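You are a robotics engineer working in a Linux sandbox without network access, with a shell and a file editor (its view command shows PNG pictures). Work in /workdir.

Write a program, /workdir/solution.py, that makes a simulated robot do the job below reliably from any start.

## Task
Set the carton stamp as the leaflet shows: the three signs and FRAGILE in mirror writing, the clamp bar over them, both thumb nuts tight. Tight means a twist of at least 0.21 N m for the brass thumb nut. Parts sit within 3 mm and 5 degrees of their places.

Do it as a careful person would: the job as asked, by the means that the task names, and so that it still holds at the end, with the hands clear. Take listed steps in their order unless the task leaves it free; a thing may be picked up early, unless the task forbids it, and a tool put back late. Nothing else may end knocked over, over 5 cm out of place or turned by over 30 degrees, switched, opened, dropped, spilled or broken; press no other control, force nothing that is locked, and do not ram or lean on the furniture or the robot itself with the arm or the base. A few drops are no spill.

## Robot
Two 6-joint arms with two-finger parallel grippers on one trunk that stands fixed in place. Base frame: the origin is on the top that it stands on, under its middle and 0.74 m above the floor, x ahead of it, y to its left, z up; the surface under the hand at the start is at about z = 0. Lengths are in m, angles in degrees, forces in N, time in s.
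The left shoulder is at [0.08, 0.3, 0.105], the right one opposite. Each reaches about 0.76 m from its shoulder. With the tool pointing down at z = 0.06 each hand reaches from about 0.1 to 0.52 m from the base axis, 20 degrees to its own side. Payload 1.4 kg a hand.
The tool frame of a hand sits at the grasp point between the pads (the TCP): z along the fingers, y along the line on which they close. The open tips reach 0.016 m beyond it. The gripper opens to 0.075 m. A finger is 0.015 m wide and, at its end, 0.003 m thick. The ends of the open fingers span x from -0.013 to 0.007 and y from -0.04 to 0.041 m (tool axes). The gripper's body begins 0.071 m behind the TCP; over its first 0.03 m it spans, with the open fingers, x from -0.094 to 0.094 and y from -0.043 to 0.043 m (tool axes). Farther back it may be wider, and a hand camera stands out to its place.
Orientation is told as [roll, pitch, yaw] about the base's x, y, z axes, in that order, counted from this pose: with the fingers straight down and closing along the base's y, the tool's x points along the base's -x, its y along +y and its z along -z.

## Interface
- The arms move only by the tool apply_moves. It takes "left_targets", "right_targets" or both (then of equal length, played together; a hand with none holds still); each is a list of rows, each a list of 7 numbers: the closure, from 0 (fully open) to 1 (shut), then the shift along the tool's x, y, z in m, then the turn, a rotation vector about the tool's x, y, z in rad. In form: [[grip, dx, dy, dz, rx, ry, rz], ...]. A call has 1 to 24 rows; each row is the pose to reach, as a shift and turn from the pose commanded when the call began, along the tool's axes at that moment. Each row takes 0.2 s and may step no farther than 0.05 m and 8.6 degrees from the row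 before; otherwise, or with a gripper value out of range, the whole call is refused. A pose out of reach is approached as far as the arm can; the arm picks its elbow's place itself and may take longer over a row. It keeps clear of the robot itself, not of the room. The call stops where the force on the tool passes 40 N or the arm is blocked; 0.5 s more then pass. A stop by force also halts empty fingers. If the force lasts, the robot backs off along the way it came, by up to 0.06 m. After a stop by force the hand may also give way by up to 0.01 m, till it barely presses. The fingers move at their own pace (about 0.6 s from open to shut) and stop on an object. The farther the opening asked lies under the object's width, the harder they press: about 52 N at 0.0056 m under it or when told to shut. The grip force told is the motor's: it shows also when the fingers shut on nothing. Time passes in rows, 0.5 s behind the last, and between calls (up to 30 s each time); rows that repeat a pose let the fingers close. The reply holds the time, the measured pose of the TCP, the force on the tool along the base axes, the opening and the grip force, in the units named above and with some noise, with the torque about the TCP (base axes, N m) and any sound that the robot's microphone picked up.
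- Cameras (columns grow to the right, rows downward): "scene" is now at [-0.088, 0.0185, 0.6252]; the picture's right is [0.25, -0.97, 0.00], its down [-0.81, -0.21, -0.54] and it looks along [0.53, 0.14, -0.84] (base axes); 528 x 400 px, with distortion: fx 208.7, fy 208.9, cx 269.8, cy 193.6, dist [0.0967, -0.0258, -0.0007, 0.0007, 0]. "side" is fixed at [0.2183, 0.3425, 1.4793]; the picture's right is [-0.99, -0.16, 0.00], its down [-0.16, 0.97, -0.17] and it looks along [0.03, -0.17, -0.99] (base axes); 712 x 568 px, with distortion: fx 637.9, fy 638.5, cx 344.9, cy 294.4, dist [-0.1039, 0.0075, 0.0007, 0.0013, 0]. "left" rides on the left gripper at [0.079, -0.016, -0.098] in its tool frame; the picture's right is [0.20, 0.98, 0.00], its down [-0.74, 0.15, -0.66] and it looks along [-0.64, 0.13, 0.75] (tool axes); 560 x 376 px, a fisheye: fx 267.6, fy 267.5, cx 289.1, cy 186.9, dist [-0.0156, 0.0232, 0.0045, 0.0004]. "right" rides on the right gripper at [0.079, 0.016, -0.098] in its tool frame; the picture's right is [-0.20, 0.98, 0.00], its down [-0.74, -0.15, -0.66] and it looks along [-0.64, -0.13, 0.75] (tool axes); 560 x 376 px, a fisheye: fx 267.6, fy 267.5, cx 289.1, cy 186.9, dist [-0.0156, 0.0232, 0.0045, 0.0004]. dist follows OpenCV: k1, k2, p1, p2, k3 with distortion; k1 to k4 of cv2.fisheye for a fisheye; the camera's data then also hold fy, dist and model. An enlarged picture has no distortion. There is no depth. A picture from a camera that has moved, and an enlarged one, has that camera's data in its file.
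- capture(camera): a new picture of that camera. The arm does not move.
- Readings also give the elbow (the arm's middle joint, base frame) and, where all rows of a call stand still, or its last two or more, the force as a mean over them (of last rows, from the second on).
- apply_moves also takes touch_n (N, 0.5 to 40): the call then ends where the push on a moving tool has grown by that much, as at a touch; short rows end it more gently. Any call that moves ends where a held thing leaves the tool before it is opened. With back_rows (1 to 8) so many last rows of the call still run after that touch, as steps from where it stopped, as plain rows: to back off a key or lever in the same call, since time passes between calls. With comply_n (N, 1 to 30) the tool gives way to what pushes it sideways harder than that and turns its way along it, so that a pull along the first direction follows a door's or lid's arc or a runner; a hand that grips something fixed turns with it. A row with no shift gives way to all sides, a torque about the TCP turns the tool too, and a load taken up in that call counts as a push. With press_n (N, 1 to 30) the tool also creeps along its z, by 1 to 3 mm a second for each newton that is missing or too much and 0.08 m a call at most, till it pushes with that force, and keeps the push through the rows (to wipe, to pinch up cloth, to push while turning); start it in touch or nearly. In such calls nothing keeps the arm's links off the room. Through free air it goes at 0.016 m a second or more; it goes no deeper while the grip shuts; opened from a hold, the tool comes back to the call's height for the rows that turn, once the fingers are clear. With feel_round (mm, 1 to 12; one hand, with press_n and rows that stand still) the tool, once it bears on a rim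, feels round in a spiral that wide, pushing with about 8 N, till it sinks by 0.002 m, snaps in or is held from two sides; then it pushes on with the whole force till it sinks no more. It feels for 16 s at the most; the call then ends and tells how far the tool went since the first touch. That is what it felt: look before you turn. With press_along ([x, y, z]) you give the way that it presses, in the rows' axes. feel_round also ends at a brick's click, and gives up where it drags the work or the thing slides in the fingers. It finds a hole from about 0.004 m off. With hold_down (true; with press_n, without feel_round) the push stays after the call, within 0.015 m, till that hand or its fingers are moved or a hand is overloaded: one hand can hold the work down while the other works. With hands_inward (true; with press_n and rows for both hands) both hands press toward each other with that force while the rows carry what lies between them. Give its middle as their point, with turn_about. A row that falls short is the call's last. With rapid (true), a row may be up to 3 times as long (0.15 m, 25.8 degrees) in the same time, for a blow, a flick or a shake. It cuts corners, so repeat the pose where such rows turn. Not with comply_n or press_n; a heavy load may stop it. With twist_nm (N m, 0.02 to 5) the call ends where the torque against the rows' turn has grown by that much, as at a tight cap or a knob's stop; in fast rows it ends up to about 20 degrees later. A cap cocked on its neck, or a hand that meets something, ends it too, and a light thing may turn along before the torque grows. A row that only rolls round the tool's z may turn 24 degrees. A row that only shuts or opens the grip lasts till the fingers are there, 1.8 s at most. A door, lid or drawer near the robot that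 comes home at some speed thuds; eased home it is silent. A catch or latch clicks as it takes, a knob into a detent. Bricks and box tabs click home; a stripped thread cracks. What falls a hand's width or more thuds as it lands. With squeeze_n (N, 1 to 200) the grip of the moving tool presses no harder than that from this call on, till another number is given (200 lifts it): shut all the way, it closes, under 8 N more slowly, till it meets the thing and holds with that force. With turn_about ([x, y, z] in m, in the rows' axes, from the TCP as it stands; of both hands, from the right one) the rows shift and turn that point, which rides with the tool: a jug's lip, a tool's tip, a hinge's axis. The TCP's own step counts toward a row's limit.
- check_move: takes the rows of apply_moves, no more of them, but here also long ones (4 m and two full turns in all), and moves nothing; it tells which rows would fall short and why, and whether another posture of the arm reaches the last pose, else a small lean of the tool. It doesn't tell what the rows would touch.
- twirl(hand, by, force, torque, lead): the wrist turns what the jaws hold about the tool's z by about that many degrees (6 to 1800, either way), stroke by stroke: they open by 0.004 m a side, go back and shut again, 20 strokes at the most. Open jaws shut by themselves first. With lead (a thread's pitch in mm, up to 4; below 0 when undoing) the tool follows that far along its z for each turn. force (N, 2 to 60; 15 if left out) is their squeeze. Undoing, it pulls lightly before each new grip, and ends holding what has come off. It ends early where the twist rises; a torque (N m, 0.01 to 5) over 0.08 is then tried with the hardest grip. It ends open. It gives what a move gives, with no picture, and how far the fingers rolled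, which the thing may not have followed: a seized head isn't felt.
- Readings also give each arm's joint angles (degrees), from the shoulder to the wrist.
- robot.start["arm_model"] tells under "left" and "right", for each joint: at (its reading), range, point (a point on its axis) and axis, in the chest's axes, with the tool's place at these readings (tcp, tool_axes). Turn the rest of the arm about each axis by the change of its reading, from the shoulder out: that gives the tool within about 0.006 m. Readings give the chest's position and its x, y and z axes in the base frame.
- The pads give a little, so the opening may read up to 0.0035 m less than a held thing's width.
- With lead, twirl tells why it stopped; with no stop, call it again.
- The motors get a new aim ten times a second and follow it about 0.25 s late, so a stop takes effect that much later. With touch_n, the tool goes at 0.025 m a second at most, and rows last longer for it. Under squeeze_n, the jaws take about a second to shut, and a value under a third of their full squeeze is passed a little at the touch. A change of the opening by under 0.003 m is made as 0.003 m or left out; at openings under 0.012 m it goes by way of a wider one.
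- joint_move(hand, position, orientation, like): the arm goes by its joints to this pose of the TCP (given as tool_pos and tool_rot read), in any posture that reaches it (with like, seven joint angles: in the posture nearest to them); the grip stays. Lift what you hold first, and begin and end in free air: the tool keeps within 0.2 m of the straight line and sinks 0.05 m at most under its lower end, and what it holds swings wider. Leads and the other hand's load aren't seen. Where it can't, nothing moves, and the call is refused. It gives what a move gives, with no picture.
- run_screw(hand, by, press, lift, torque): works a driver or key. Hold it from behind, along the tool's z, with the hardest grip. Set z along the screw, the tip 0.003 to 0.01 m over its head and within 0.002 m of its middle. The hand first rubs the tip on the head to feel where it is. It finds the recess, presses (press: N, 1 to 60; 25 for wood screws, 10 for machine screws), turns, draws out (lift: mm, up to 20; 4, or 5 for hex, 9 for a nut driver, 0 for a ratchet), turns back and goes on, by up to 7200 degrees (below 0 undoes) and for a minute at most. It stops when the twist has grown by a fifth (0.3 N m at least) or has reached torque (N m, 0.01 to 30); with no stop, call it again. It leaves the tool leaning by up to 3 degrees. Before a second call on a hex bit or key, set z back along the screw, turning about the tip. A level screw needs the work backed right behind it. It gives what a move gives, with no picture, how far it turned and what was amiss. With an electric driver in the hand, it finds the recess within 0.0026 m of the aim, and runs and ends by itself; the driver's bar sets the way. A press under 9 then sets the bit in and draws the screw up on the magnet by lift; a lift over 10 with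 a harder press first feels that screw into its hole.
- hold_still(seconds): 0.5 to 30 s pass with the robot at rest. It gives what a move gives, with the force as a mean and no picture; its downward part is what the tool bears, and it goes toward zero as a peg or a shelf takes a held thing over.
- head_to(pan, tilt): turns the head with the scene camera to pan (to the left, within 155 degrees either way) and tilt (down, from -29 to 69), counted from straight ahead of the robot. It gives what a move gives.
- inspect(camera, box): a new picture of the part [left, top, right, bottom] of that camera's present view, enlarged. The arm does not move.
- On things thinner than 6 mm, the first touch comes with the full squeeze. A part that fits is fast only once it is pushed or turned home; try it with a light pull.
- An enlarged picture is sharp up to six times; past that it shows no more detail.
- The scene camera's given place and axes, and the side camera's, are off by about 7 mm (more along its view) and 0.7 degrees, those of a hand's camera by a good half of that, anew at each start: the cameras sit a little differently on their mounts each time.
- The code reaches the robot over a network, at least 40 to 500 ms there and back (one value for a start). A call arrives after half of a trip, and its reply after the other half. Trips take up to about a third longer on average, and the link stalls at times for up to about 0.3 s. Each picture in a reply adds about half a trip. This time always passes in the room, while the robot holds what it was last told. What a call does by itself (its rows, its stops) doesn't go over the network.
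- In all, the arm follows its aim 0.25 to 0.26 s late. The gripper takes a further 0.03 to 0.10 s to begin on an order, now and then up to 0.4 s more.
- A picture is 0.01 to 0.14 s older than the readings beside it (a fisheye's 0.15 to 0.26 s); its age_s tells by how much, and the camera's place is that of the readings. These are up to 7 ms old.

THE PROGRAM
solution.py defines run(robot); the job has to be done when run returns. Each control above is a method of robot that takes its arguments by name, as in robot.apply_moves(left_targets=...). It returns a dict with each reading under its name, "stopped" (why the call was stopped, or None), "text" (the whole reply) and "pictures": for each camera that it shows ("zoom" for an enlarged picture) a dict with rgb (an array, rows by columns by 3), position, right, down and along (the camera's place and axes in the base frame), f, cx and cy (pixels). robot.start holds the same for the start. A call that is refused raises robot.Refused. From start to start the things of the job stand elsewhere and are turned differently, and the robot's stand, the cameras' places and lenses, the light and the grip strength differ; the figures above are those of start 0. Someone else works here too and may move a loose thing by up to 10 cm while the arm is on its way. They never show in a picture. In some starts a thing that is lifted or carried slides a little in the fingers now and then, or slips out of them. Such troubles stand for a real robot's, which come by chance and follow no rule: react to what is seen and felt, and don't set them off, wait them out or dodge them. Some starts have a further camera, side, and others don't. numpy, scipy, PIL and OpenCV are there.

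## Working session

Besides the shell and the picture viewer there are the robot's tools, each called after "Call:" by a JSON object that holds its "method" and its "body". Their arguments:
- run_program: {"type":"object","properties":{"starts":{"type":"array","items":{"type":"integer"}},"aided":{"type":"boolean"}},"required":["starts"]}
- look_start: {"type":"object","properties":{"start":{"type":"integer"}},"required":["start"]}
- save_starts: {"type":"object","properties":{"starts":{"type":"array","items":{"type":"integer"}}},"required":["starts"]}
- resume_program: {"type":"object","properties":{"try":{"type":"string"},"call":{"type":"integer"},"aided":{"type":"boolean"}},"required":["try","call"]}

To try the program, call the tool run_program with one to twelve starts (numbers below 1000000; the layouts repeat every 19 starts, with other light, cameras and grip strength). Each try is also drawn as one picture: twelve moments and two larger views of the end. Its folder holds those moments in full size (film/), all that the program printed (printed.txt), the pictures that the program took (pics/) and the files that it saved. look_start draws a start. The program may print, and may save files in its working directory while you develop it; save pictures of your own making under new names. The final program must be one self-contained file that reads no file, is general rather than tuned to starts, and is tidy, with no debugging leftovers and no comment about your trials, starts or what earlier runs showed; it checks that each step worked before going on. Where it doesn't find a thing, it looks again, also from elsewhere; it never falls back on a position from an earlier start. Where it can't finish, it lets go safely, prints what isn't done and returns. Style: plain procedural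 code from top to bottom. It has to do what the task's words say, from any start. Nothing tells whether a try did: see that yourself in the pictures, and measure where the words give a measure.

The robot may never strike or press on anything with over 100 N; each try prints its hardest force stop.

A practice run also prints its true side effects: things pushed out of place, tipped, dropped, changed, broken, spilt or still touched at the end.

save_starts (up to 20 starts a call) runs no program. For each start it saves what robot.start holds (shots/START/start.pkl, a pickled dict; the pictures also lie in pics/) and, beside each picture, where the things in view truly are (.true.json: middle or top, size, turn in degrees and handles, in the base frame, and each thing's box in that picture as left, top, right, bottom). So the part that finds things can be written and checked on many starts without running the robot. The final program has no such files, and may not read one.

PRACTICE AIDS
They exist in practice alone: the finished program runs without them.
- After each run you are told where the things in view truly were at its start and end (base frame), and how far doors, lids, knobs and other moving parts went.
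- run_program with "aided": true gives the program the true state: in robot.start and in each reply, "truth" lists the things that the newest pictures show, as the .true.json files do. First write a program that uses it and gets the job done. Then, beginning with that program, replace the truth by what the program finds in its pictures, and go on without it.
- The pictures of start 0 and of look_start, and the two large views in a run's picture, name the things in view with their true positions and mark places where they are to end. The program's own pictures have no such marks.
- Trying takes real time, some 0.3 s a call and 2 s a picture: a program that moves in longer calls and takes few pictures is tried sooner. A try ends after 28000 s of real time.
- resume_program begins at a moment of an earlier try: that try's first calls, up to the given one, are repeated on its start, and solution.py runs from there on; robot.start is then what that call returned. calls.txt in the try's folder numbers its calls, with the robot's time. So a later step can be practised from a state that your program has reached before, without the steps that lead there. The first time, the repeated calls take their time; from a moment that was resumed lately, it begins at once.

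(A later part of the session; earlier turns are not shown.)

```bash
cd /workdir && cat src/p6_strays.py src/p7_see.py src/p8_plan.py
```

```text
# ---------------------------------------------------------------- finding a part that has fallen
# Wood, red and brass are all warmer in colour than the table and the chase. A stray is a warm
# patch that no known part explains.

STRAY_Z, STRAY_STEP, STRAY_HALF = 18 * MM, 1.5 * MM, 51 * MM


def warmth(colours):
    return np.log((colours[..., 0] + 4) / (colours[..., 2] + 4))


def table_warmth(picture, centre):
    colours, valid, points = top_view(picture, centre, (0.2, 0.2), 0, 4 * MM)
    colours = colours[valid & (abs(points - TABLE_CENTRE) < TABLE_HALF - 0.04).all(-1)]
    if not len(colours):
        return np.inf
    return np.median(warmth(colours[colours.sum(1) >= np.median(colours.sum(1))]))


def solids_near(world, picture, centre, swell=0.0, skip=None):
    """The known parts near centre as solids in the camera's frame."""
    return [place(inv(picture["eye"]) @ world["parts"][name], corners + swell * np.sign(corners - corners.mean(0)))
            for name in known_at(world, centre, 0.25) if name != skip for corners in part_solids(name)]


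def stray_view(world, picture, centre, half):
    """A top view that is 1 on strays, -1 on what is not warm and 0 where it cannot tell; also its redness."""
    colours, valid, points = top_view(picture, centre, half, STRAY_Z, STRAY_STEP)
    covers = picture["covers"] + solids_near(world, picture, centre, picture["doubt"][0] / 2)
    unexplained = top_view(dict(picture, covers=covers), centre, half, STRAY_Z, STRAY_STEP)[1]
    warm = np.clip((warmth(colours) - table_warmth(picture, centre) - 0.18) / 0.06, -1, 1)
    return np.minimum(warm, unexplained) * valid, redness(colours) * (warm > 0) * unexplained, points


def strays(world, picture, centre, half):
    """The middles of the strays on the table, the nearest to centre first."""
    evidence, red, points = stray_view(world, picture, centre, half)
    mask = cv2.morphologyEx(np.uint8(evidence > 0), cv2.MORPH_OPEN, np.ones((5, 5), np.uint8))
    count, labels, stats, _ = cv2.connectedComponentsWithStats(mask)
    middles = [points[labels == k].mean(0) for k in range(1, count)
               if stats[k, 4] * STRAY_STEP ** 2 > 130 * MM ** 2 and stats[k, 2:4].max() * STRAY_STEP < 0.11
               and red[labels == k].mean() < 0.6]
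    return sorted((middle for middle in middles if (abs(middle - TABLE_CENTRE) < TABLE_HALF).all()),
                  key=lambda middle: norm(middle - centre))


@functools.cache
def all_turns():
    """Rotations about 15 degrees apart, but for half a turn about z."""
    tilts = np.degrees(np.arccos(np.linspace(1, -1, 180)))
    return Rotation.from_euler("ZYZ", [(137.5 * k, tilt, yaw) for k, tilt in enumerate(tilts)
                                       for yaw in range(0, 180, 15)], degrees=True).as_matrix()


def draw_solids(solids, eye, centre):
    """What convex solids cover of the top view round a stray."""
    drawing = np.zeros((round(2 * STRAY_HALF / STRAY_STEP) + 1,) * 2, np.uint8)
    for corners in solids:
        flat = eye[:2] + (corners - eye)[:, :2] * (STRAY_Z - eye[2]) / (corners[:, 2:] - eye[2])
        pixels = (flat - centre + STRAY_HALF)[:, ::-1] / STRAY_STEP
        cv2.fillConvexPoly(drawing, cv2.convexHull(np.int32(16 * pixels)), 1, shift=4)
    return drawing.ravel() > 0


def likely_poses(world, picture, name, centre, count):
    """The poses in which a block's or a nut's outline best covers the stray at centre."""
    evidence, red, _ = stray_view(world, picture, centre, [STRAY_HALF] * 2)
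    eye, floor = picture["eye"][:3, 3], 11 * MM if on_chase(world, centre) else 0
    sight = (np.r_[centre, STRAY_Z] - eye) / (STRAY_Z - eye[2])
    solids = block_solids(name, -0.6 * MM) if name in GLYPHS else [prism(NUT_RADIUS - MM, MM, NUT_Z - MM, 12)]
    face = box_corners(*(solids[-1].max(0) * (sign, sign, 0) + (0, 0, z) for sign, z in ((-1, FACE_Z), (1, GLYPH_Z))))
    frames, bodies, faces = [], [], []
    for rotation in all_turns():
        frame = pose(rotation=rotation) @ pose(-part_middle(name))
        frame[:3, 3] += eye + sight * (floor - place(frame, np.vstack(solids))[:, 2].min() - eye[2])
        body = draw_solids([place(frame, corners) for corners in solids], eye, centre)
        facing = (eye - place(frame, face[0])) @ rotation[:, 2] > 0
        frames.append(frame)
        bodies.append(body)
        faces.append(draw_solids([place(frame, face)] * (name in GLYPHS), eye, centre) & (facing | ~body))
    shifts = list(itertools.product(range(-6, 7), repeat=2))
    scores = sum(np.float32(drawings) @ np.float32([np.roll(view, shift, (0, 1)).ravel() for shift in shifts]).T
                 for drawings, view in ((bodies, evidence), (faces, 2 * red)))
    best, poses = scores.max(1), []
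    for _ in range(count):
        k = best.argmax()
        poses.append(pose(np.r_[shifts[scores[k].argmax()], 0] * -STRAY_STEP) @ frames[k])
        alike = abs((all_turns() * all_turns()[k]).sum(1))
        best[(alike[:, 2] > 0.96) & ((alike[:, 0] > 0.96) | (name in NUTS))] = -np.inf
    return poses


def fit_fallen(picture, name, guess, slack):
    """Fits a part that may lie any way up. The result's pose is in the table's frame."""
    start = inv(picture["eye"]) @ guess
    reach = slack * picture["f"] / norm(start[:3, 3])
    result = fit_shape(picture, functools.partial(part_edges, name), start, [2 * slack] * 3 + [8] * 3,
                       [reach, reach / 2 + 1, reach / 3 + 1, reach / 4 + 1, 2], picture["covers"],
                       pivot=start @ pose(part_middle(name)))
    result["pose"] = picture["eye"] @ result["pose"]
    return result


def grounded(picture, name, frame):
    """A part's pose, slid along the line of sight until it rests on the table."""
    sight = place(frame, part_middle(name)) - picture["eye"][:3, 3]
    return pose(sight * lowest(name, frame) / -sight[2]) @ frame
# ---------------------------------------------------------------- the hand cameras


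def mount(arm, errors=None):
    """The hand camera's true pose in the tool frame."""
    errors = arm["errors"] if errors is None else errors
    return pose(TIPS) @ from_vector(errors[15:]) @ pose(-TIPS) @ arm["camera"]


def shoot(arm, focus=None, span=0.07):
    """A picture of the hand camera; with focus, an enlarged one, span wide at that point of the tool frame."""
    name, lens, swivel = arm["name"], arm["lens"], np.eye(4)
    if focus is None:
        picture = arm["robot"].capture(camera=name)["pictures"][name]
    else:
        point = place(inv(arm["camera"]), focus)
        half = np.clip(span / 2 / norm(point) * lens["f"], 45, 150)
        centre = np.clip(project(lens, point), half, np.array(lens["rgb"].shape[1::-1]) - half)
        box = np.int32(np.r_[centre - half, centre + half]).tolist()
        picture = arm["robot"].inspect(camera=name, box=box)["pictures"]["zoom"]
        swivel[:3, :3] = (inv(arm["read"] @ arm["told_camera"]) @ camera_pose(picture))[:3, :3]
    joints = joint_angles(arm, camera_pose(picture) @ inv(arm["told_camera"] @ swivel))
    in_tool = mount(arm) @ swivel
    solids = hand_solids(arm["width"])
    if arm["holds"] and focus is None:
        solids += [place(arm["held"], corners) for corners in part_solids(arm["holds"])]
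    covers = [place(inv(in_tool), corners) for corners in solids]
    return dict(picture, joints=joints, swivel=swivel, in_tool=in_tool, covers=covers,
                eye=true_tool(arm, joints) @ in_tool, doubt=(2 * MM, 0.5))


def measure_camera(arm):
    """Measures from the open fingertips where the camera sits on the hand."""
    picture = shoot(arm, TIPS - (0, 0, 0.01), 0.115)
    shape = functools.partial(fingertip_edges, arm["width"])
    start = inv(picture["in_tool"])
    turns = likely_turns(picture, moved_edges(start, shape(picture["in_tool"][:3, 3])), 45, 3)
    best = best_fit(fit_shape(picture, shape, start, [5 * MM] * 3 + [0.3] * 3, [14, 8, 5, 3, 2],
                              pivot=start @ pose(TIPS), guess=each @ start) for each in turns)
    if best["share"] < 0.65:
        return False
    arm["camera"] = inv(picture["swivel"] @ best["pose"])
    return True


def fit_errors(arm, chase):
    """Finds the arm's errors that best explain its sights of the chase."""
    def misses(scaled):
        errors = scaled * ERROR_SIZES
        found = [scaled]
        for joints, seen in arm["sights"]:
            miss = to_vector(inv(chase) @ true_tool(arm, joints, errors) @ mount(arm, errors) @ seen)
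            found.append(miss / np.repeat([0.5 * MM, np.radians(0.15)], 3) * 0.2 / norm(seen[:3, 3]))
        return np.concatenate(found)

    fit = least_squares(misses, arm["errors"] / ERROR_SIZES, loss="soft_l1", f_scale=2.0, xtol=1e-4)
    arm["errors"] = fit.x * ERROR_SIZES
    arm["from_world"] = inv(from_vector(arm["errors"][:6]))
    return abs(fit.fun[len(ERROR_SIZES):]).reshape(-1, 6).max(1)


def sight_chase(picture, chase):
    """Fits the empty chase in a picture whose eye is only roughly known. The pose is in its frame."""
    start = inv(picture["eye"]) @ chase
    edges = moved_edges(start, chase_edges(inv(start)[:3, 3]))
    turns = likely_turns(picture, edges[~hidden(edges[:, :3], np.zeros(3), picture["covers"])], 50, 6)
    return best_fit(fit_shape(picture, chase_edges, each @ start, [0.015] * 3 + [4] * 3, [12, 8, 5, 3, 2, 2],
                              picture["covers"]) for each in turns)
# ---------------------------------------------------------------- moving about

CARRY_Z = 0.05
# The cards at the back stand at least this far behind the chase's middle, and they lean away
# from the robot by this many m for each m of height.
CARDS_BEHIND, CARD_SLOPE = 0.135, 0.7
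STAND_ROOM, POLE_ROOM = 0.2, 0.19


@functools.cache
def hand_points(opening):
    """Points all over the fingers, then on the gripper's body and the camera, in the tool frame."""
    heights = np.r_[np.arange(FINGER[0][0], -8, -2), -12, -20, -35, -58]
    sections = np.array([np.interp(-heights, [-s[0] for s in FINGER], column) for column in zip(*FINGER)]).T
    fingers = [(x, sign * (opening / 2 / MM + y), z) for z, low, high, thickness in sections
               for x in np.linspace(low, high, 5) for y in (0.3, thickness) for sign in (1, -1)]
    body = box_corners((-94, -50, -101), (10, 50, -71))
    camera = box_corners((65, -38, -125), (105, 38, -85))
    return np.vstack([fingers, body, camera]) * MM


def reach_back(tool, opening=FULL_OPENING):
    """How far ahead a leaning card must stand to be clear of the hand."""
    return (place(tool, hand_points(opening)) @ (1, 0, -CARD_SLOPE)).max()


def drawn_in(world, arm, tool):
    """The nearest pose that is well clear of the arm's stand, the head's pole and the cards."""
    outward = (tool[:3, 3] - shoulder(arm)) * (1, 1, 0)
    radius, outward = norm(outward), unit(outward)
    tool = pose(outward * max(STAND_ROOM - radius, 0)) @ tool
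    tool = pose((max(POLE_ROOM - norm(tool[:2, 3]), 0), 0, 0)) @ tool
    for _ in np.arange(STAND_ROOM, radius, 0.005):
        joints = joints_for(arm, tool)
        if reach_back(tool) < world["back"] and joints[2] > 28 and joints[3] < JOINT_HIGH[3] - 2:
            break
        tool = pose(-0.005 * outward) @ tool
    return tool


def way_to(world, arm, end):
    """Joint waypoints from the present aim to a true pose, swinging round the arm's stand."""
    start = aimed(arm)
    step = to_vector(inv(start) @ end)
    if norm(step[:3]) < 0.06 and np.degrees(norm(step[3:])) < 20:
        return straight(arm, start, end)
    ends = [drawn_in(world, arm, tool) for tool in (start, end)]
    joints = [joint_angles(arm, tool) for tool in ends]
    offsets = [tool[:3, 3] - shoulder(arm) for tool in ends]
    polar = np.array([(np.degrees(np.arctan2(y, x)), np.hypot(x, y), z) for x, y, z in offsets])
    middle = []
    for share in np.linspace(0, 1, 17):
        angle, radius, height = polar[0] + share * (polar[1] - polar[0])
        rotation = tool_pose(arm, joints[0] + share * (joints[1] - joints[0]))[:3, :3]
        tool = pose(shoulder(arm) + turn("z", angle) @ (radius, 0, height), rotation)
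        middle.append(joints_for(arm, drawn_in(world, arm, tool)))
    return straight(arm, start, ends[0]) + middle + straight(arm, ends[1], end)


def sinking(arm, start, end, stride):
    """Rows straight down, led by the lag so that the arm comes to rest at end."""
    waypoints = np.array(straight(arm, start, end))
    waypoints[:, [0, 4, 5]] = waypoints[-1, [0, 4, 5]]
    return paced(arm, waypoints + SINKING * LAG, stride)


def approach_path(world, arm, target, drop=0.0):
    """Rows that bring the tool to rest at target, sinking the last drop straight down.

    Every joint comes from the same side each time, so that its friction leaves the same lag.
    """
    top = raised(target, drop)
    goal, ready = joints_for(arm, target), joints_for(arm, top)
    ready[[0, 4, 5]] = goal[[0, 4, 5]]
    wound = ready - SINKING * np.maximum(2.2 * SLACK - abs(goal - ready), 0)
    path = paced(arm, way_to(world, arm, true_tool(arm, wound)))
    path += path[-1:] + paced(arm, [wound, ready + SINKING * LAG], 0.012)
    if drop:
        path += sinking(arm, top, target, 0.012)
    return path + path[-1:]


def approach(world, arm, target, drop=0.0, **options):
    if arm["adrift"]:
        set_aim(arm)
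    return play(arm, approach_path(world, arm, target, drop), **options)


def travel(world, arm, target):
    if arm["adrift"]:
        set_aim(arm)
    return play(arm, paced(arm, way_to(world, arm, target)))


def rise(arm, height):
    """Lifts the hand straight up by height, also if something stops it on the way."""
    end = aimed(arm)[2, 3] + height
    for _ in range(3):
        start = aimed(arm)
        play(arm, paced(arm, straight(arm, start, raised(start, end - start[2, 3])), 0.02))
        if not arm["reply"]["stopped"]:
            break


def hand_pose(position, yaw, pitch=0.0, roll=0.0):
    return pose(position, turn("z", yaw) @ turn("y", pitch) @ turn("x", roll) @ DOWN)


def park(world, arm):
    """Swings the arm out to its own side, clear of the other one."""
    if not arm["parked"]:
        swing = 80 * arm["side"]
        travel(world, arm, hand_pose(shoulder(arm) + turn("z", swing) @ (0.22, 0, 0.02), swing))
        arm["parked"] = True


def make_way(world, arm):
    for other in world["arms"]:
        if other is not arm:
            park(world, other)


def take_turn(world, arm):
    make_way(world, arm)
    arm["parked"] = False


def viewing_pose(arm, point, yaw, pitch, roll, distance):
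    """The tool pose at which the camera sees point just past the fingertips."""
    tool = hand_pose((0, 0, 0), yaw, pitch, roll)
    sight = arm["camera"][:3, 3] + distance * unit(np.array([-0.4, 0, 1]))
    return pose(point - place(tool, sight)) @ tool


def can_hover(world, arm, tool):
    """Whether the hand can wait at this pose, high above everything, with room to spare."""
    return (tool[2, 3] > 0.1 and tool[1, 3] * arm["side"] > -0.14 and joint_room(arm, tool) > 9
            and np.allclose(drawn_in(world, arm, tool), tool))


def calibration_poses(world, arm, count):
    """Views of the chase from postures that differ as much as can be."""
    options = itertools.product((-0.06, 0, 0.06), range(-180, 180, 30), (-32, -16, 0), (-15, 0, 15), (0.24, 0.3))
    tools = [viewing_pose(arm, place(world["chase"], (0, y, 0)), *view) for y, *view in options]
    tools = [tool for tool in tools if can_hover(world, arm, tool)]
    joints = np.array([joints_for(arm, tool) for tool in tools]) * (1.5, 1, 1, 1, 1.5, 0.5)
    chosen = [int(norm(joints - joints.mean(0), axis=1).argmin())]
    while len(chosen) < count:
        chosen.append(int(norm(joints[:, None] - joints[chosen], axis=2).min(1).argmax()))
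    return [tools[k] for k in sorted(chosen, key=lambda k: joints[k, 5])]


def calibrate(world, arm, count):
    """Measures the camera's mount and, from count views, the arm's errors. Tells whether that worked."""
    take_turn(world, arm)
    arm["sights"], mounted = [], False
    for tool in calibration_poses(world, arm, count):
        approach(world, arm, tool)
        mounted = mounted or measure_camera(arm)
        picture = shoot(arm)
        sight = sight_chase(picture, world["chase"])
        print("sight", arm["name"], mounted, round(sight["share"], 2), round(sight["met"]))  # DEV
        if mounted and sight["share"] > 0.5 and sight["met"] > 120:
            arm["sights"].append((picture["joints"], sight["pose"]))
            misses = fit_errors(arm, world["chase"])
            print("calibrated", misses.round(1), (arm["errors"] / ERROR_SIZES).round(1))  # DEV
    return len(arm["sights"]) >= 5 and np.median(misses) < 3


def anchor(world):
    """Moves the table's frame, which so far follows the head camera, onto the arms' stands."""
    left, right = (place(from_vector(arm["errors"][:6]), shoulder(arm)) for arm in world["arms"])
    x, y, _ = left - right
    shift = flat_pose(shoulder(world["arms"][0])[0], 0, math.degrees(math.atan2(x, y))) @ flat_pose(*-(left + right)[:2] / 2)
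    world["parts"] = {name: shift @ frame for name, frame in world["parts"].items()}
    world["chase"], world["head_error"] = shift @ world["chase"], shift @ world["head_error"]
    for arm in world["arms"]:
        fit_errors(arm, world["chase"])
    print("anchor", (to_vector(shift) * 1e3).round(), (world["chase"][:2, 3] * 1e3).round())  # DEV
```

```bash
cd /workdir && cat src/p9_survey.py src/pa_grasp.py
```

```text
# ---------------------------------------------------------------- keeping track of the parts


def known_at(world, point, reach):
    return [name for name, frame in world["parts"].items() if norm(frame[:2, 3] - point) < reach]


def on_chase(world, point):
    return world["chase"] is not None and (abs(place(inv(world["chase"]), (*point, 0))[:2]) < CHASE_HALF).all()


def note(world, name, frame):
    """Files a part's pose; whatever was thought to lie in that very place is not there."""
    for other in known_at(world, frame[:2, 3], 0.015):
        if other not in world["done"]:
            del world["parts"][other]
    world["parts"][name] = frame


def scan(world, picture, centre, half, wanted=None):
    """Notes the blocks and nuts that a picture shows on the table."""
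    for middle in red_patches(picture, centre, half):
        block = None if on_chase(world, middle) else block_at(picture, middle)
        if block and block[0] not in world["done"]:
            note(world, *block)
    for middle in yellow_patches(picture, centre, half):
        names = [name for name in known_at(world, middle, 0.025) if name in NUTS]
        names += sorted((name for name in NUTS if name not in world["parts"]), key=lambda name: name != wanted)
        frame = nut_at(picture, middle) if names and not on_chase(world, middle) else None
        if frame is not None:
            note(world, names[0], frame)


def head_zoom(world, corners):
    """An enlarged picture of the head camera that shows these points."""
    whole = world["head"]
    pixels = project(whole, place(inv(world["head_error"] @ camera_pose(whole)), corners))
    size = np.array(whole["rgb"].shape[1::-1])
    low = np.clip(pixels.min(0), 0, size - 40)
    box = np.int32(np.r_[low, np.clip(pixels.max(0) + 1, low + 40, size)]).tolist()
    picture = world["robot"].inspect(camera="scene", box=box)["pictures"]["zoom"]
    return dict(picture, eye=world["head_error"] @ camera_pose(picture), covers=[], doubt=(8 * MM, 0.7))


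def head_close_up(world, name, frame):
    low, high = part_box(name)
    return head_zoom(world, place(frame, box_corners(low - 0.02, high + 0.02)))


def head_pictures(world, pan):
    """Enlarged pictures of the whole table, taken while both arms stand aside."""
    for arm in world["arms"]:
        park(world, arm)
    world["robot"].head_to(pan=pan, tilt=55)
    world["head"] = world["robot"].capture(camera="scene")["pictures"]["scene"]
    half, pictures = TABLE_HALF / (2, 6) + 0.03, []
    for cell in itertools.product((-1 / 2, 1 / 2), np.arange(-5, 6, 2) / 6):
        centre = TABLE_CENTRE + cell * TABLE_HALF
        picture = head_zoom(world, box_corners(np.r_[centre - half, 0], np.r_[centre + half, GLYPH_Z]))
        pictures.append(dict(picture, area=(centre, half)))
    return pictures


def find_chase(world, pictures):
    """The pose of the chase as the head camera sees it, or None."""
    shape = functools.partial(chase_edges, filled=filled(world))
    for guess in likely_places(pictures, shape(np.array([0, 0, 9])), TABLE_CENTRE, TABLE_HALF, PLATE_Z,
                               range(-180, 180, 3), 6):
        result = fit_lying(head_close_up(world, "chase", guess), shape, guess, 5 * MM, 3)
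        print("head chase", round(result["share"], 2), (result["pose"][:3, 3] * 1e3).round())  # DEV
        if result["share"] > 0.55:
            return result["pose"]
    return None


def survey(world, pictures, wanted=None):
    """Notes all the parts that the head camera's pictures show."""
    for picture in pictures:
        scan(world, picture, *picture["area"], wanted)
    if "bar" not in world["parts"]:
        result = best_fit(fit_bar(head_close_up(world, "bar", guess), guess)
                          for guess in likely_bars(pictures, TABLE_CENTRE, TABLE_HALF, 0, 4))
        if is_bar(result):
            world["parts"]["bar"] = flattened(result["pose"])


def follow_chase(world):
    """Looks with the head camera whether the chase has been moved."""
    chase = find_chase(world, head_pictures(world, 0))
    if chase is not None and norm(place(chase, STUDS)[:, :2] - place(world["chase"], STUDS)[:, :2], axis=1).max() > 4 * MM:
        shift = flattened(chase) @ inv(world["chase"])
        world["chase"] = flattened(chase)
        world["parts"].update({name: shift @ world["parts"][name] for name in world["done"]})


def checked(picture, name, result):
    """A fit that counts for nothing if too little of the part was seen or its glyph is another."""
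    if result["met"] < 35 or name in GLYPHS and not glyph_agrees(picture, name, result["pose"]):
        return dict(result, share=0.0)
    return result


def close_up(world, arm, name, frame, span):
    """An enlarged picture of a part; the chase and the parts round it count among its covers."""
    picture = shoot(arm, place(inv(where(arm)) @ frame, part_middle(name)), span)
    plate = place(inv(picture["eye"]) @ raised(world["chase"], -1.5 * MM), part_solids("chase")[0])
    picture["covers"] += [plate] + solids_near(world, picture, frame[:2, 3], skip=name)
    return picture


def measure_upright(world, arm, name, guess, slack):
    picture = close_up(world, arm, name, guess, 0.075)
    return checked(picture, name, fit_part(picture, name, guess, slack, 3))


def measure_fallen(world, arm, name, guesses):
    picture = close_up(world, arm, name, guesses[0], 0.11)
    results = [fit_fallen(picture, name, guess @ flat_pose(0, 0, yaw), 3 * MM)
               for guess in guesses for yaw in (0, 15 if name in NUTS else 180)]
    results += [fit_fallen(picture, name, result["pose"], 3 * MM) for result in sorted(results, key=merit)[-3:]]
    result = checked(picture, name, best_fit(results))
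    if lowest(name, result["pose"]) < 8 * MM and not on_chase(world, result["pose"][:2, 3]):
        result["pose"] = grounded(picture, name, result["pose"])
    print("   fallen", name, round(result["share"], 2), round(result["met"]), (result["pose"][:3, 3] * 1e3).round(), round(tilt_of(result["pose"])))  # DEV
    return result


def measure_near(world, arm, picture, name, guess):
    """The pose of a block or nut that lies at guess or, fallen, somewhere near it; or None."""
    if tilt_of(guess) < 3:
        best = measure_upright(world, arm, name, fit_part(picture, name, guess, 3 * MM)["pose"], 1.5 * MM)
    else:
        best = measure_fallen(world, arm, name, [guess])
    for middle in strays(world, picture, guess[:2, 3], (0.16, 0.16))[:4] if best["share"] < 0.5 else ():
        best = best_fit([best, measure_fallen(world, arm, name, likely_poses(world, picture, name, middle, 12))])
        if best["share"] > 0.5:
            break
    print("look", name, round(best["share"], 2), ((best["pose"] - guess)[:3, 3] * 1e3).round(1), round(tilt_of(best["pose"]), 1))  # DEV
    return best["pose"] if best["share"] > 0.35 else None


def look_for(world, arm, name, guess):
    """Measures a part that should lie near guess, any way up, and notes what lies round it."""
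    world["parts"].pop(name, None)
    picture = shoot(arm)
    scan(world, picture, guess[:2, 3], (0.16, 0.16), name)
    if name == "bar":
        frame = bar_in(picture, guess[:2, 3])
    else:
        frame = world["parts"].pop(name, guess)
        if norm((frame - guess)[:2, 3]) < 0.03:
            frame = measure_near(world, arm, picture, name, frame)
    if frame is None:
        lose(world, name, guess)
        return False
    world["parts"][name] = nearest_alike(name, frame, pose()) if name in NUTS else frame
    return True


def hover_over(world, point, yaw=0):
    """Brings the nearer hand's camera over a point of the table, turned by yaw. Gives that arm."""
    arm = min(world["arms"], key=lambda arm: norm(point - shoulder(arm)[:2]))
    x, y = point - shoulder(arm)[:2]
    pitch = np.interp(np.hypot(x, y), (0.18, 0.45), (12, -22)) if yaw == 0 else 0
    tool = viewing_pose(arm, (*point, STRAY_Z), math.degrees(math.atan2(y, x)) + yaw, pitch, 0, 0.21)
    take_turn(world, arm)
    arm["opening"] = FULL_OPENING
    approach(world, arm, drawn_in(world, arm, tool))
    return arm


def look_from_above(world, name, guess, yaw):
    """Looks for a part round guess, and again from close by if it seems to lie far from there."""
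    if not look_for(world, hover_over(world, guess[:2, 3], yaw), name, guess):
        return False
    found = world["parts"][name]
    return norm((found - guess)[:2, 3]) < 0.06 or look_for(world, hover_over(world, found[:2, 3]), name, found)


def search(world, name):
    """Looks for a part where it was last, then with the head camera, then everywhere."""
    print("SEARCH", name)  # DEV
    last = world["lost"].pop(name, world["chase"])
    if any(look_from_above(world, name, last, yaw) for yaw in (0, 70, -70)):
        return True
    everywhere = [(shoulder(arm) + radius * turn("z", swing * arm["side"])[:, 0])[:2] for arm in world["arms"]
                  for swing in (95, 55, 15, -25, -65) for radius in (0.18, 0.37)]
    for pan, yaw in ((10, 0), (-10, 60)):
        pictures = head_pictures(world, pan)
        survey(world, pictures, name)
        if name in world["parts"]:
            return True
        suspects = [middle for picture in pictures for middle in strays(world, picture, *picture["area"])]
        print("  suspects", np.round(suspects, 2).tolist())  # DEV
        for points, count in ((suspects * (name != "bar"), 5), (everywhere, None)):
            for point in sorted(points, key=lambda point: norm(point - last[:2, 3]))[:count]:
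                if look_from_above(world, name, flat_pose(*point), yaw):
                    return True
        world["parts"] = {other: frame for other, frame in world["parts"].items() if other in (*world["done"], "bar")}
    return False


def lose(world, name, near):
    world["parts"].pop(name, None)
    world["lost"][name] = near
# ---------------------------------------------------------------- choosing grasps
# A grasp holds the arm, the tool's pose in the part's frame, the part's width between the
# fingers, the opening on the way down, a cost, and the pose in which it puts the part down.

LEANS = [(pitch, roll) for pitch in (0, -10, -20, -29, 12, 24) for roll in (0, -11, 11)]
STROKE = 180


def grip_width(name, yaw):
    if name in GLYPHS:
        return 2 * block_size(name)[2 if yaw % 180 else 1]
    return 2 * KNOB_RADIUS if name == "bar" else 2 * NUT_RADIUS * np.cos(np.radians(15))


def make_grasp(arm, name, yaw, pitch, roll, aside=0.0):
    """A grasp from above with the hand turned and leaning; aside moves the part along the fingers' width."""
    if name in GLYPHS:
        depth, middle = 13.5 * MM, aside - 3.5 * MM
    else:
        depth, middle = (BAR_Z + 2 * MM, -2 * MM) if name == "bar" else (2.5 * MM, 0.0)
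    width = grip_width(name, yaw)
    opening = round(width + (10 + abs(roll) / 4) * MM, 4)
    tool = hand_pose((0, 0, 0), yaw, pitch, roll)
    x, y, _ = place(tool, (middle, 0, 8 * MM))
    tool[:3, 3] = -x, -y, depth - place(tool, hand_points(opening))[:, 2].min()
    return dict(arm=arm, tool=tool, width=width, opening=opening, rest=pose(),
                yaw=yaw, lean=np.hypot(pitch, roll),  # DEV
                cost=abs(pitch) / 20 + max(pitch, 0) / 10 + abs(roll) / 3 + abs(aside) / 0.01)


def all_grasps(world, name, final=False):
    """Every way to hold a part or, with final, those in which it can be set in its place."""
    yaws = range(0, 360, 90 if name in GLYPHS else 30)
    leans, asides = LEANS, (0,)
    if final and name in NUTS:
        leans = LEANS[:1]
    elif final:
        yaws = (0, 180) if name == "bar" else yaws if name in SIGNS else (90, 270)
        leans = [(pitch, roll) for pitch, roll in LEANS if not roll]
        asides = (0,) if name in (*SIGNS, "bar") else (-2.5 * MM, 0, 2 * MM)
    return [make_grasp(arm, name, yaw, *lean, aside)
            for arm, yaw, lean, aside in itertools.product(world["arms"], yaws, leans, asides)]


def clears_table(tool, opening):
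    points = hand_points(opening)
    return (place(tool, points)[:, 2] - 0.05 * norm(points - TIPS, axis=1)).min() > 0


def righting(name, tool, across, opening):
    """The cost and the pose of putting a held part down, turned about across as nearly upright as can be."""
    steepest = 45 if name in NUTS else 28
    angles = np.arange(-180, 180, 6)
    rotations = Rotation.from_rotvec(np.outer(angles, across), degrees=True).as_matrix()
    leans = np.degrees(np.arccos(-rotations[:, 2] @ tool[:3, 2] * 0.999))
    tilts = abs(wrap(angles, 180 if name in NUTS else 360))
    costs = leans / 25 + np.where(tilts <= steepest, tilts / 10, 10 + abs(tilts - 95) / 5)
    for k in sorted(np.flatnonzero((leans < 46) & ((tilts <= steepest) | (tilts > 80))), key=costs.__getitem__):
        rest = pose(rotation=rotations[k]) @ pose(-part_middle(name))
        rest = raised(rest, -lowest(name, rest))
        if clears_table(raised(rest, -2 * MM) @ tool, opening):
            return costs[k], rest
    return np.inf, pose()


def fallen_grasps(world, name, frame):
    """The ways to take a part that does not stand upright, best first; the fingers close across its own z."""
    found = []
    for yaw, pitch, roll, depth in itertools.product(range(0, 360, 90 if name in GLYPHS else 30),
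                                                     (0, -18, 18, -35, 35), (0, -14, 14), (7 * MM, 3 * MM, -MM)):
        x, y, z = turn("z", -yaw) @ frame[2, :3]
        height = {"bar": KNOB_Z - 4 * MM}.get(name, NUT_Z / 2 if name in NUTS else 19 * MM if yaw % 180 else 15 * MM)
        tool = hand_pose((0, 0, height), yaw, math.degrees(math.atan2(x, z)) + pitch, roll) @ pose((0, 0, depth) - TIPS)
        slope = max(abs(math.degrees(math.asin(frame[2, :3] @ tool[:3, 1]))), abs(roll))
        width = grip_width(name, yaw)
        opening = round(width + (12 + 0.7 * slope) * MM, 4)
        own = part_boxes(name, pose())[:1] if name == "bar" or name in GLYPHS and yaw % 180 else []
        if (slope < 36 and opening < FULL_OPENING and clears_table(frame @ tool, opening)
                and clearance(place(tool, hand_points(width)), own) > 1.5 * MM):
            cost, rest = righting(name, tool, turn("z", yaw)[:, 1], opening)
            cost += abs(pitch) / 25 + abs(roll) / 4 + slope / 10 + (7 * MM - depth) / (4 * MM)
            found += [dict(arm=arm, tool=tool, width=width, opening=opening, rest=rest, cost=cost,
                           yaw=(yaw, round(depth * 1e3), roll, round(tilt_of(rest))), lean=pitch,  # DEV
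                           )
                      for arm in world["arms"]]
    return sorted(found, key=lambda grasp: grasp["cost"])


def part_boxes(name, frame):
    """Boxes (pose, lowest corner, highest corner) that cover a part."""
    return [(frame, corners.min(0), corners.max(0)) for corners in part_solids(name)]


def obstacles(world, skip):
    """Boxes round everything on the table but skip."""
    studs = [(world["chase"] @ pose(stud), np.array([-4, -4, 0]) * MM, np.array([4 * MM, 4 * MM, STUD_Z]))
             for stud in STUDS]
    return studs + [box for name, frame in {**world["parts"], "chase": world["chase"]}.items() if name != skip
                    for box in part_boxes(name, frame)]


def clearance(points, boxes):
    gaps = [1.0]
    for frame, low, high in boxes:
        local = (points - frame[:3, 3]) @ frame[:3, :3]
        gaps.append(norm(np.maximum(np.maximum(low - local, local - high), 0), axis=1).min())
    return min(gaps)


def robot_clearance(world, points):
    """The distance of points from the arms' stands and the head's pole."""
    columns = [(shoulder(arm)[:2], 0.05, 0.11) for arm in world["arms"]] + [((0, 0), 0.035, 1.0)]
    return min(np.hypot(norm(points[:, :2] - centre, axis=1), np.maximum(points[:, 2] - height, 0)).min()
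               - radius for centre, radius, height in columns)


def grasp_cost(world, grasp, frame, boxes):
    """How awkward it is to hold a part that lies at frame; infinite if it cannot be done."""
    arm, tool = grasp["arm"], frame @ grasp["tool"]
    if tool[1, 3] * arm["side"] < -0.24:
        return np.inf
    room = min(joint_room(arm, tool), joint_room(arm, raised(tool, CARRY_Z - frame[2, 3])))
    beyond = reach_back(tool, grasp["opening"]) - world["back"]
    if room < 3 or beyond > max(frame[0, 3] + 0.02 - world["back"], 0):
        return np.inf
    points = place(tool, hand_points(grasp["opening"]))
    boxes = [box for box in boxes if norm(box[0][:2, 3] - frame[:2, 3]) < norm(box[2]) + 0.1]
    gap = min(clearance(points, boxes), clearance(place(tool, hand_points(grasp["width"] - MM)), boxes))
    own_gap = robot_clearance(world, points)
    if gap < 2 * MM or own_gap < -5 * MM:
        return np.inf
    failures = sum(4 * max(1 - norm(to_vector(inv(tool) @ failed) / np.repeat([0.05, 1], 3)), 0)
                   for failed in arm["failures"])
    return (max(12 - room, 0) / 6 + max(beyond, 0) / 0.02 + max(6 * MM - gap, 0) / (2 * MM) + failures
            + max(0.03 - own_gap, 0) / 0.01 + max(-0.1 - tool[1, 3] * arm["side"], 0) / 0.04)


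def ranked(world, grasps, frame, boxes):
    """The grasps that work on a part at frame, best first, as (cost, grasp)."""
    costs = [(grasp["cost"] + grasp_cost(world, grasp, frame, boxes), grasp) for grasp in grasps]
    return sorted((entry for entry in costs if entry[0] < np.inf), key=cheapest)


def robot_allows(world, grasp, frame, margin):
    """Close to its own body, asks the robot whether the hand can come down on a part, margin aside too."""
    arm, tool = grasp["arm"], frame @ grasp["tool"]
    links = np.linspace(shoulder(arm), place(tool, WRIST), 12)[6:]
    if robot_clearance(world, np.vstack([place(tool, hand_points(grasp["opening"])), links])) > 0.06:
        return True
    make_way(world, arm)
    trial = dict(arm, opening=grasp["opening"])
    way = way_to(world, arm, raised(tool, CARRY_Z))
    rows = [np.clip(way[k], JOINT_LOW + 1, JOINT_HIGH - 1) for k in np.int32(np.linspace(0, len(way) - 1, 14))]
    rows += [joints_for(arm, pose(turn("z", angle)[:, 0] * margin + (0, 0, height)) @ tool)
             for height in (CARRY_Z, 0) for angle in range(0, 360, 72)]
    return "every row is in reach" in arm["robot"].check_move(**rows_for(trial, rows))["text"]


def free_spots(world, name, boxes):
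    """Poses on the bare table at which a part can be put down for a new grasp."""
    low, high = part_box(name)
    outline = np.array(list(itertools.product(np.linspace(low[0], high[0], 3),
                                              np.linspace(low[1], high[1], 15 if name == "bar" else 3), [0])))
    yaws = (-15, 0, 15, 165, 180, 195) if name == "bar" else range(0, 360, 30)
    spots = []
    for x, y in itertools.product(np.arange(0.16, world["back"], 0.03), np.arange(-0.48, 0.49, 0.04)):
        for yaw in yaws:
            spot = flat_pose(x, y, yaw)
            points = place(spot, outline)
            gap = min(clearance(points, boxes), robot_clearance(world, points) - 0.09)
            if gap > 0.012:
                spots.append((max(0.045 - gap, 0) / 0.01, spot))
            elif name != "bar":
                break
    return spots


def stroke_pose(arm, nut, yaw):
    """The tool's pose round a nut, turned by yaw from the middle of the wrist's range."""
    x, y, _ = nut[:3, 3] - shoulder(arm)
    grip = make_grasp(arm, NUTS[0], math.degrees(math.atan2(y, x)) + yaw, 0, 0)["tool"]
    return pose(nut[:3, 3]) @ grip


def seats_of(world, name):
    """The poses in which a part is in its place; a symmetric part has several."""
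    if name in POCKETS:
        seats = [POCKETS[name] @ flat_pose(0, 0, yaw) for yaw in ((0, 180) if name == "I" else (0,))]
    elif name == "bar":
        seats = [BAR_SEAT @ flat_pose(0, 0, yaw) for yaw in (0, 180)]
    else:
        taken = [place(inv(world["chase"]), world["parts"][nut][:3, 3]) for nut in NUTS if nut in world["done"]]
        seats = [pose(stud + (0, 0, NUT_SEAT_Z)) for stud in STUDS if all(norm(stud - each) > 0.05 for each in taken)]
    return [world["chase"] @ seat for seat in seats]


def goals_of(world, name, grasp):
    """The poses in which this grasp can leave a part in its place."""
    arm, seats = grasp["arm"], seats_of(world, name)
    if name not in NUTS:
        return seats
    return [stroke_pose(arm, seat, STROKE / 2) @ inv(grasp["tool"]) for seat in seats
            if all(joint_room(arm, stroke_pose(arm, seat, yaw * STROKE)) > 6 for yaw in (-0.5, 0, 0.5))]


def final_grasps(world, name, boxes):
    """The grasps that can set a part in its place, best first, as (cost, grasp, goal)."""
    finals = [(grasp["cost"] + grasp_cost(world, grasp, goal, boxes), grasp, goal)
              for grasp in all_grasps(world, name, True) for goal in goals_of(world, name, grasp)]
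    return sorted((entry for entry in finals if entry[0] < np.inf), key=cheapest)


def best_detour(world, name, frame, firsts, finals, limit=np.inf):
    """The best of firsts to take a part from frame to a free spot, as (cost, grasp, pose at the spot).

    A spot at which the part can be taken again, by one of finals if it is then upright, is much preferred.
    """
    boxes, best = obstacles(world, name), (limit, None, None)
    spots = free_spots(world, name, boxes) if firsts else []
    for first_cost, first in firsts:
        if tilt_of(first["rest"]) < 60 or name in NUTS:
            lying, nexts = pose(), [(cost, grasp) for cost, grasp, _ in finals[:8]]
        else:
            lying = first["rest"]
            nexts = [(grasp["cost"], grasp) for grasp in fallen_grasps(world, name, lying)[:6]]
        for cost, spot in spots:
            cost += first_cost + sum(norm((spot - each)[:2, 3]) for each in [frame] + [goal for *_, goal in finals[:1]])
            cost += grasp_cost(world, first, spot @ first["rest"], boxes) if cost < best[0] else 0
            onward = [next_cost + 2 * grasp_cost(world, grasp, spot @ lying, boxes)
                      for next_cost, grasp in nexts if cost + next_cost < best[0]]
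            best = min(best, (cost + min(onward + [30]), first, spot @ first["rest"]), key=cheapest)
    return best


def settled(world, frame):
    """A pose that is nearly level made quite level and, off the chase, put on the table."""
    if tilt_of(frame) > 7:
        return frame
    return raised(flattened(frame), frame[2, 3] * (on_chase(world, frame[:2, 3]) or frame[2, 3] > 8 * MM))


def plan_move(world, name, margin):
    """The best grasp for a part and where to take it: to its place, or to a spot for a new grasp."""
    frame, boxes = settled(world, world["parts"][name]), obstacles(world, name)
    finals, upright = final_grasps(world, name, boxes), tilt_of(frame) < 1
    direct = sorted(((cost + grasp_cost(world, grasp, frame, boxes), grasp, goal)
                     for cost, grasp, goal in finals if upright), key=cheapest)
    best = next((entry for entry in direct if entry[0] < np.inf and robot_allows(world, entry[1], frame, margin)),
                (np.inf, None, None))
    detour = 6 if name == "bar" else 3
    if best[0] > detour + 1:
        grasps = all_grasps(world, name) if upright else fallen_grasps(world, name, frame)
        allowed = (entry for entry in ranked(world, grasps, frame, boxes)
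                   if robot_allows(world, entry[1], frame, margin))
        cost, *move = best_detour(world, name, frame, list(itertools.islice(allowed, 4)), finals, best[0] - detour)
        best = best if move[0] is None else (cost, *move)
    return best[1:]
```

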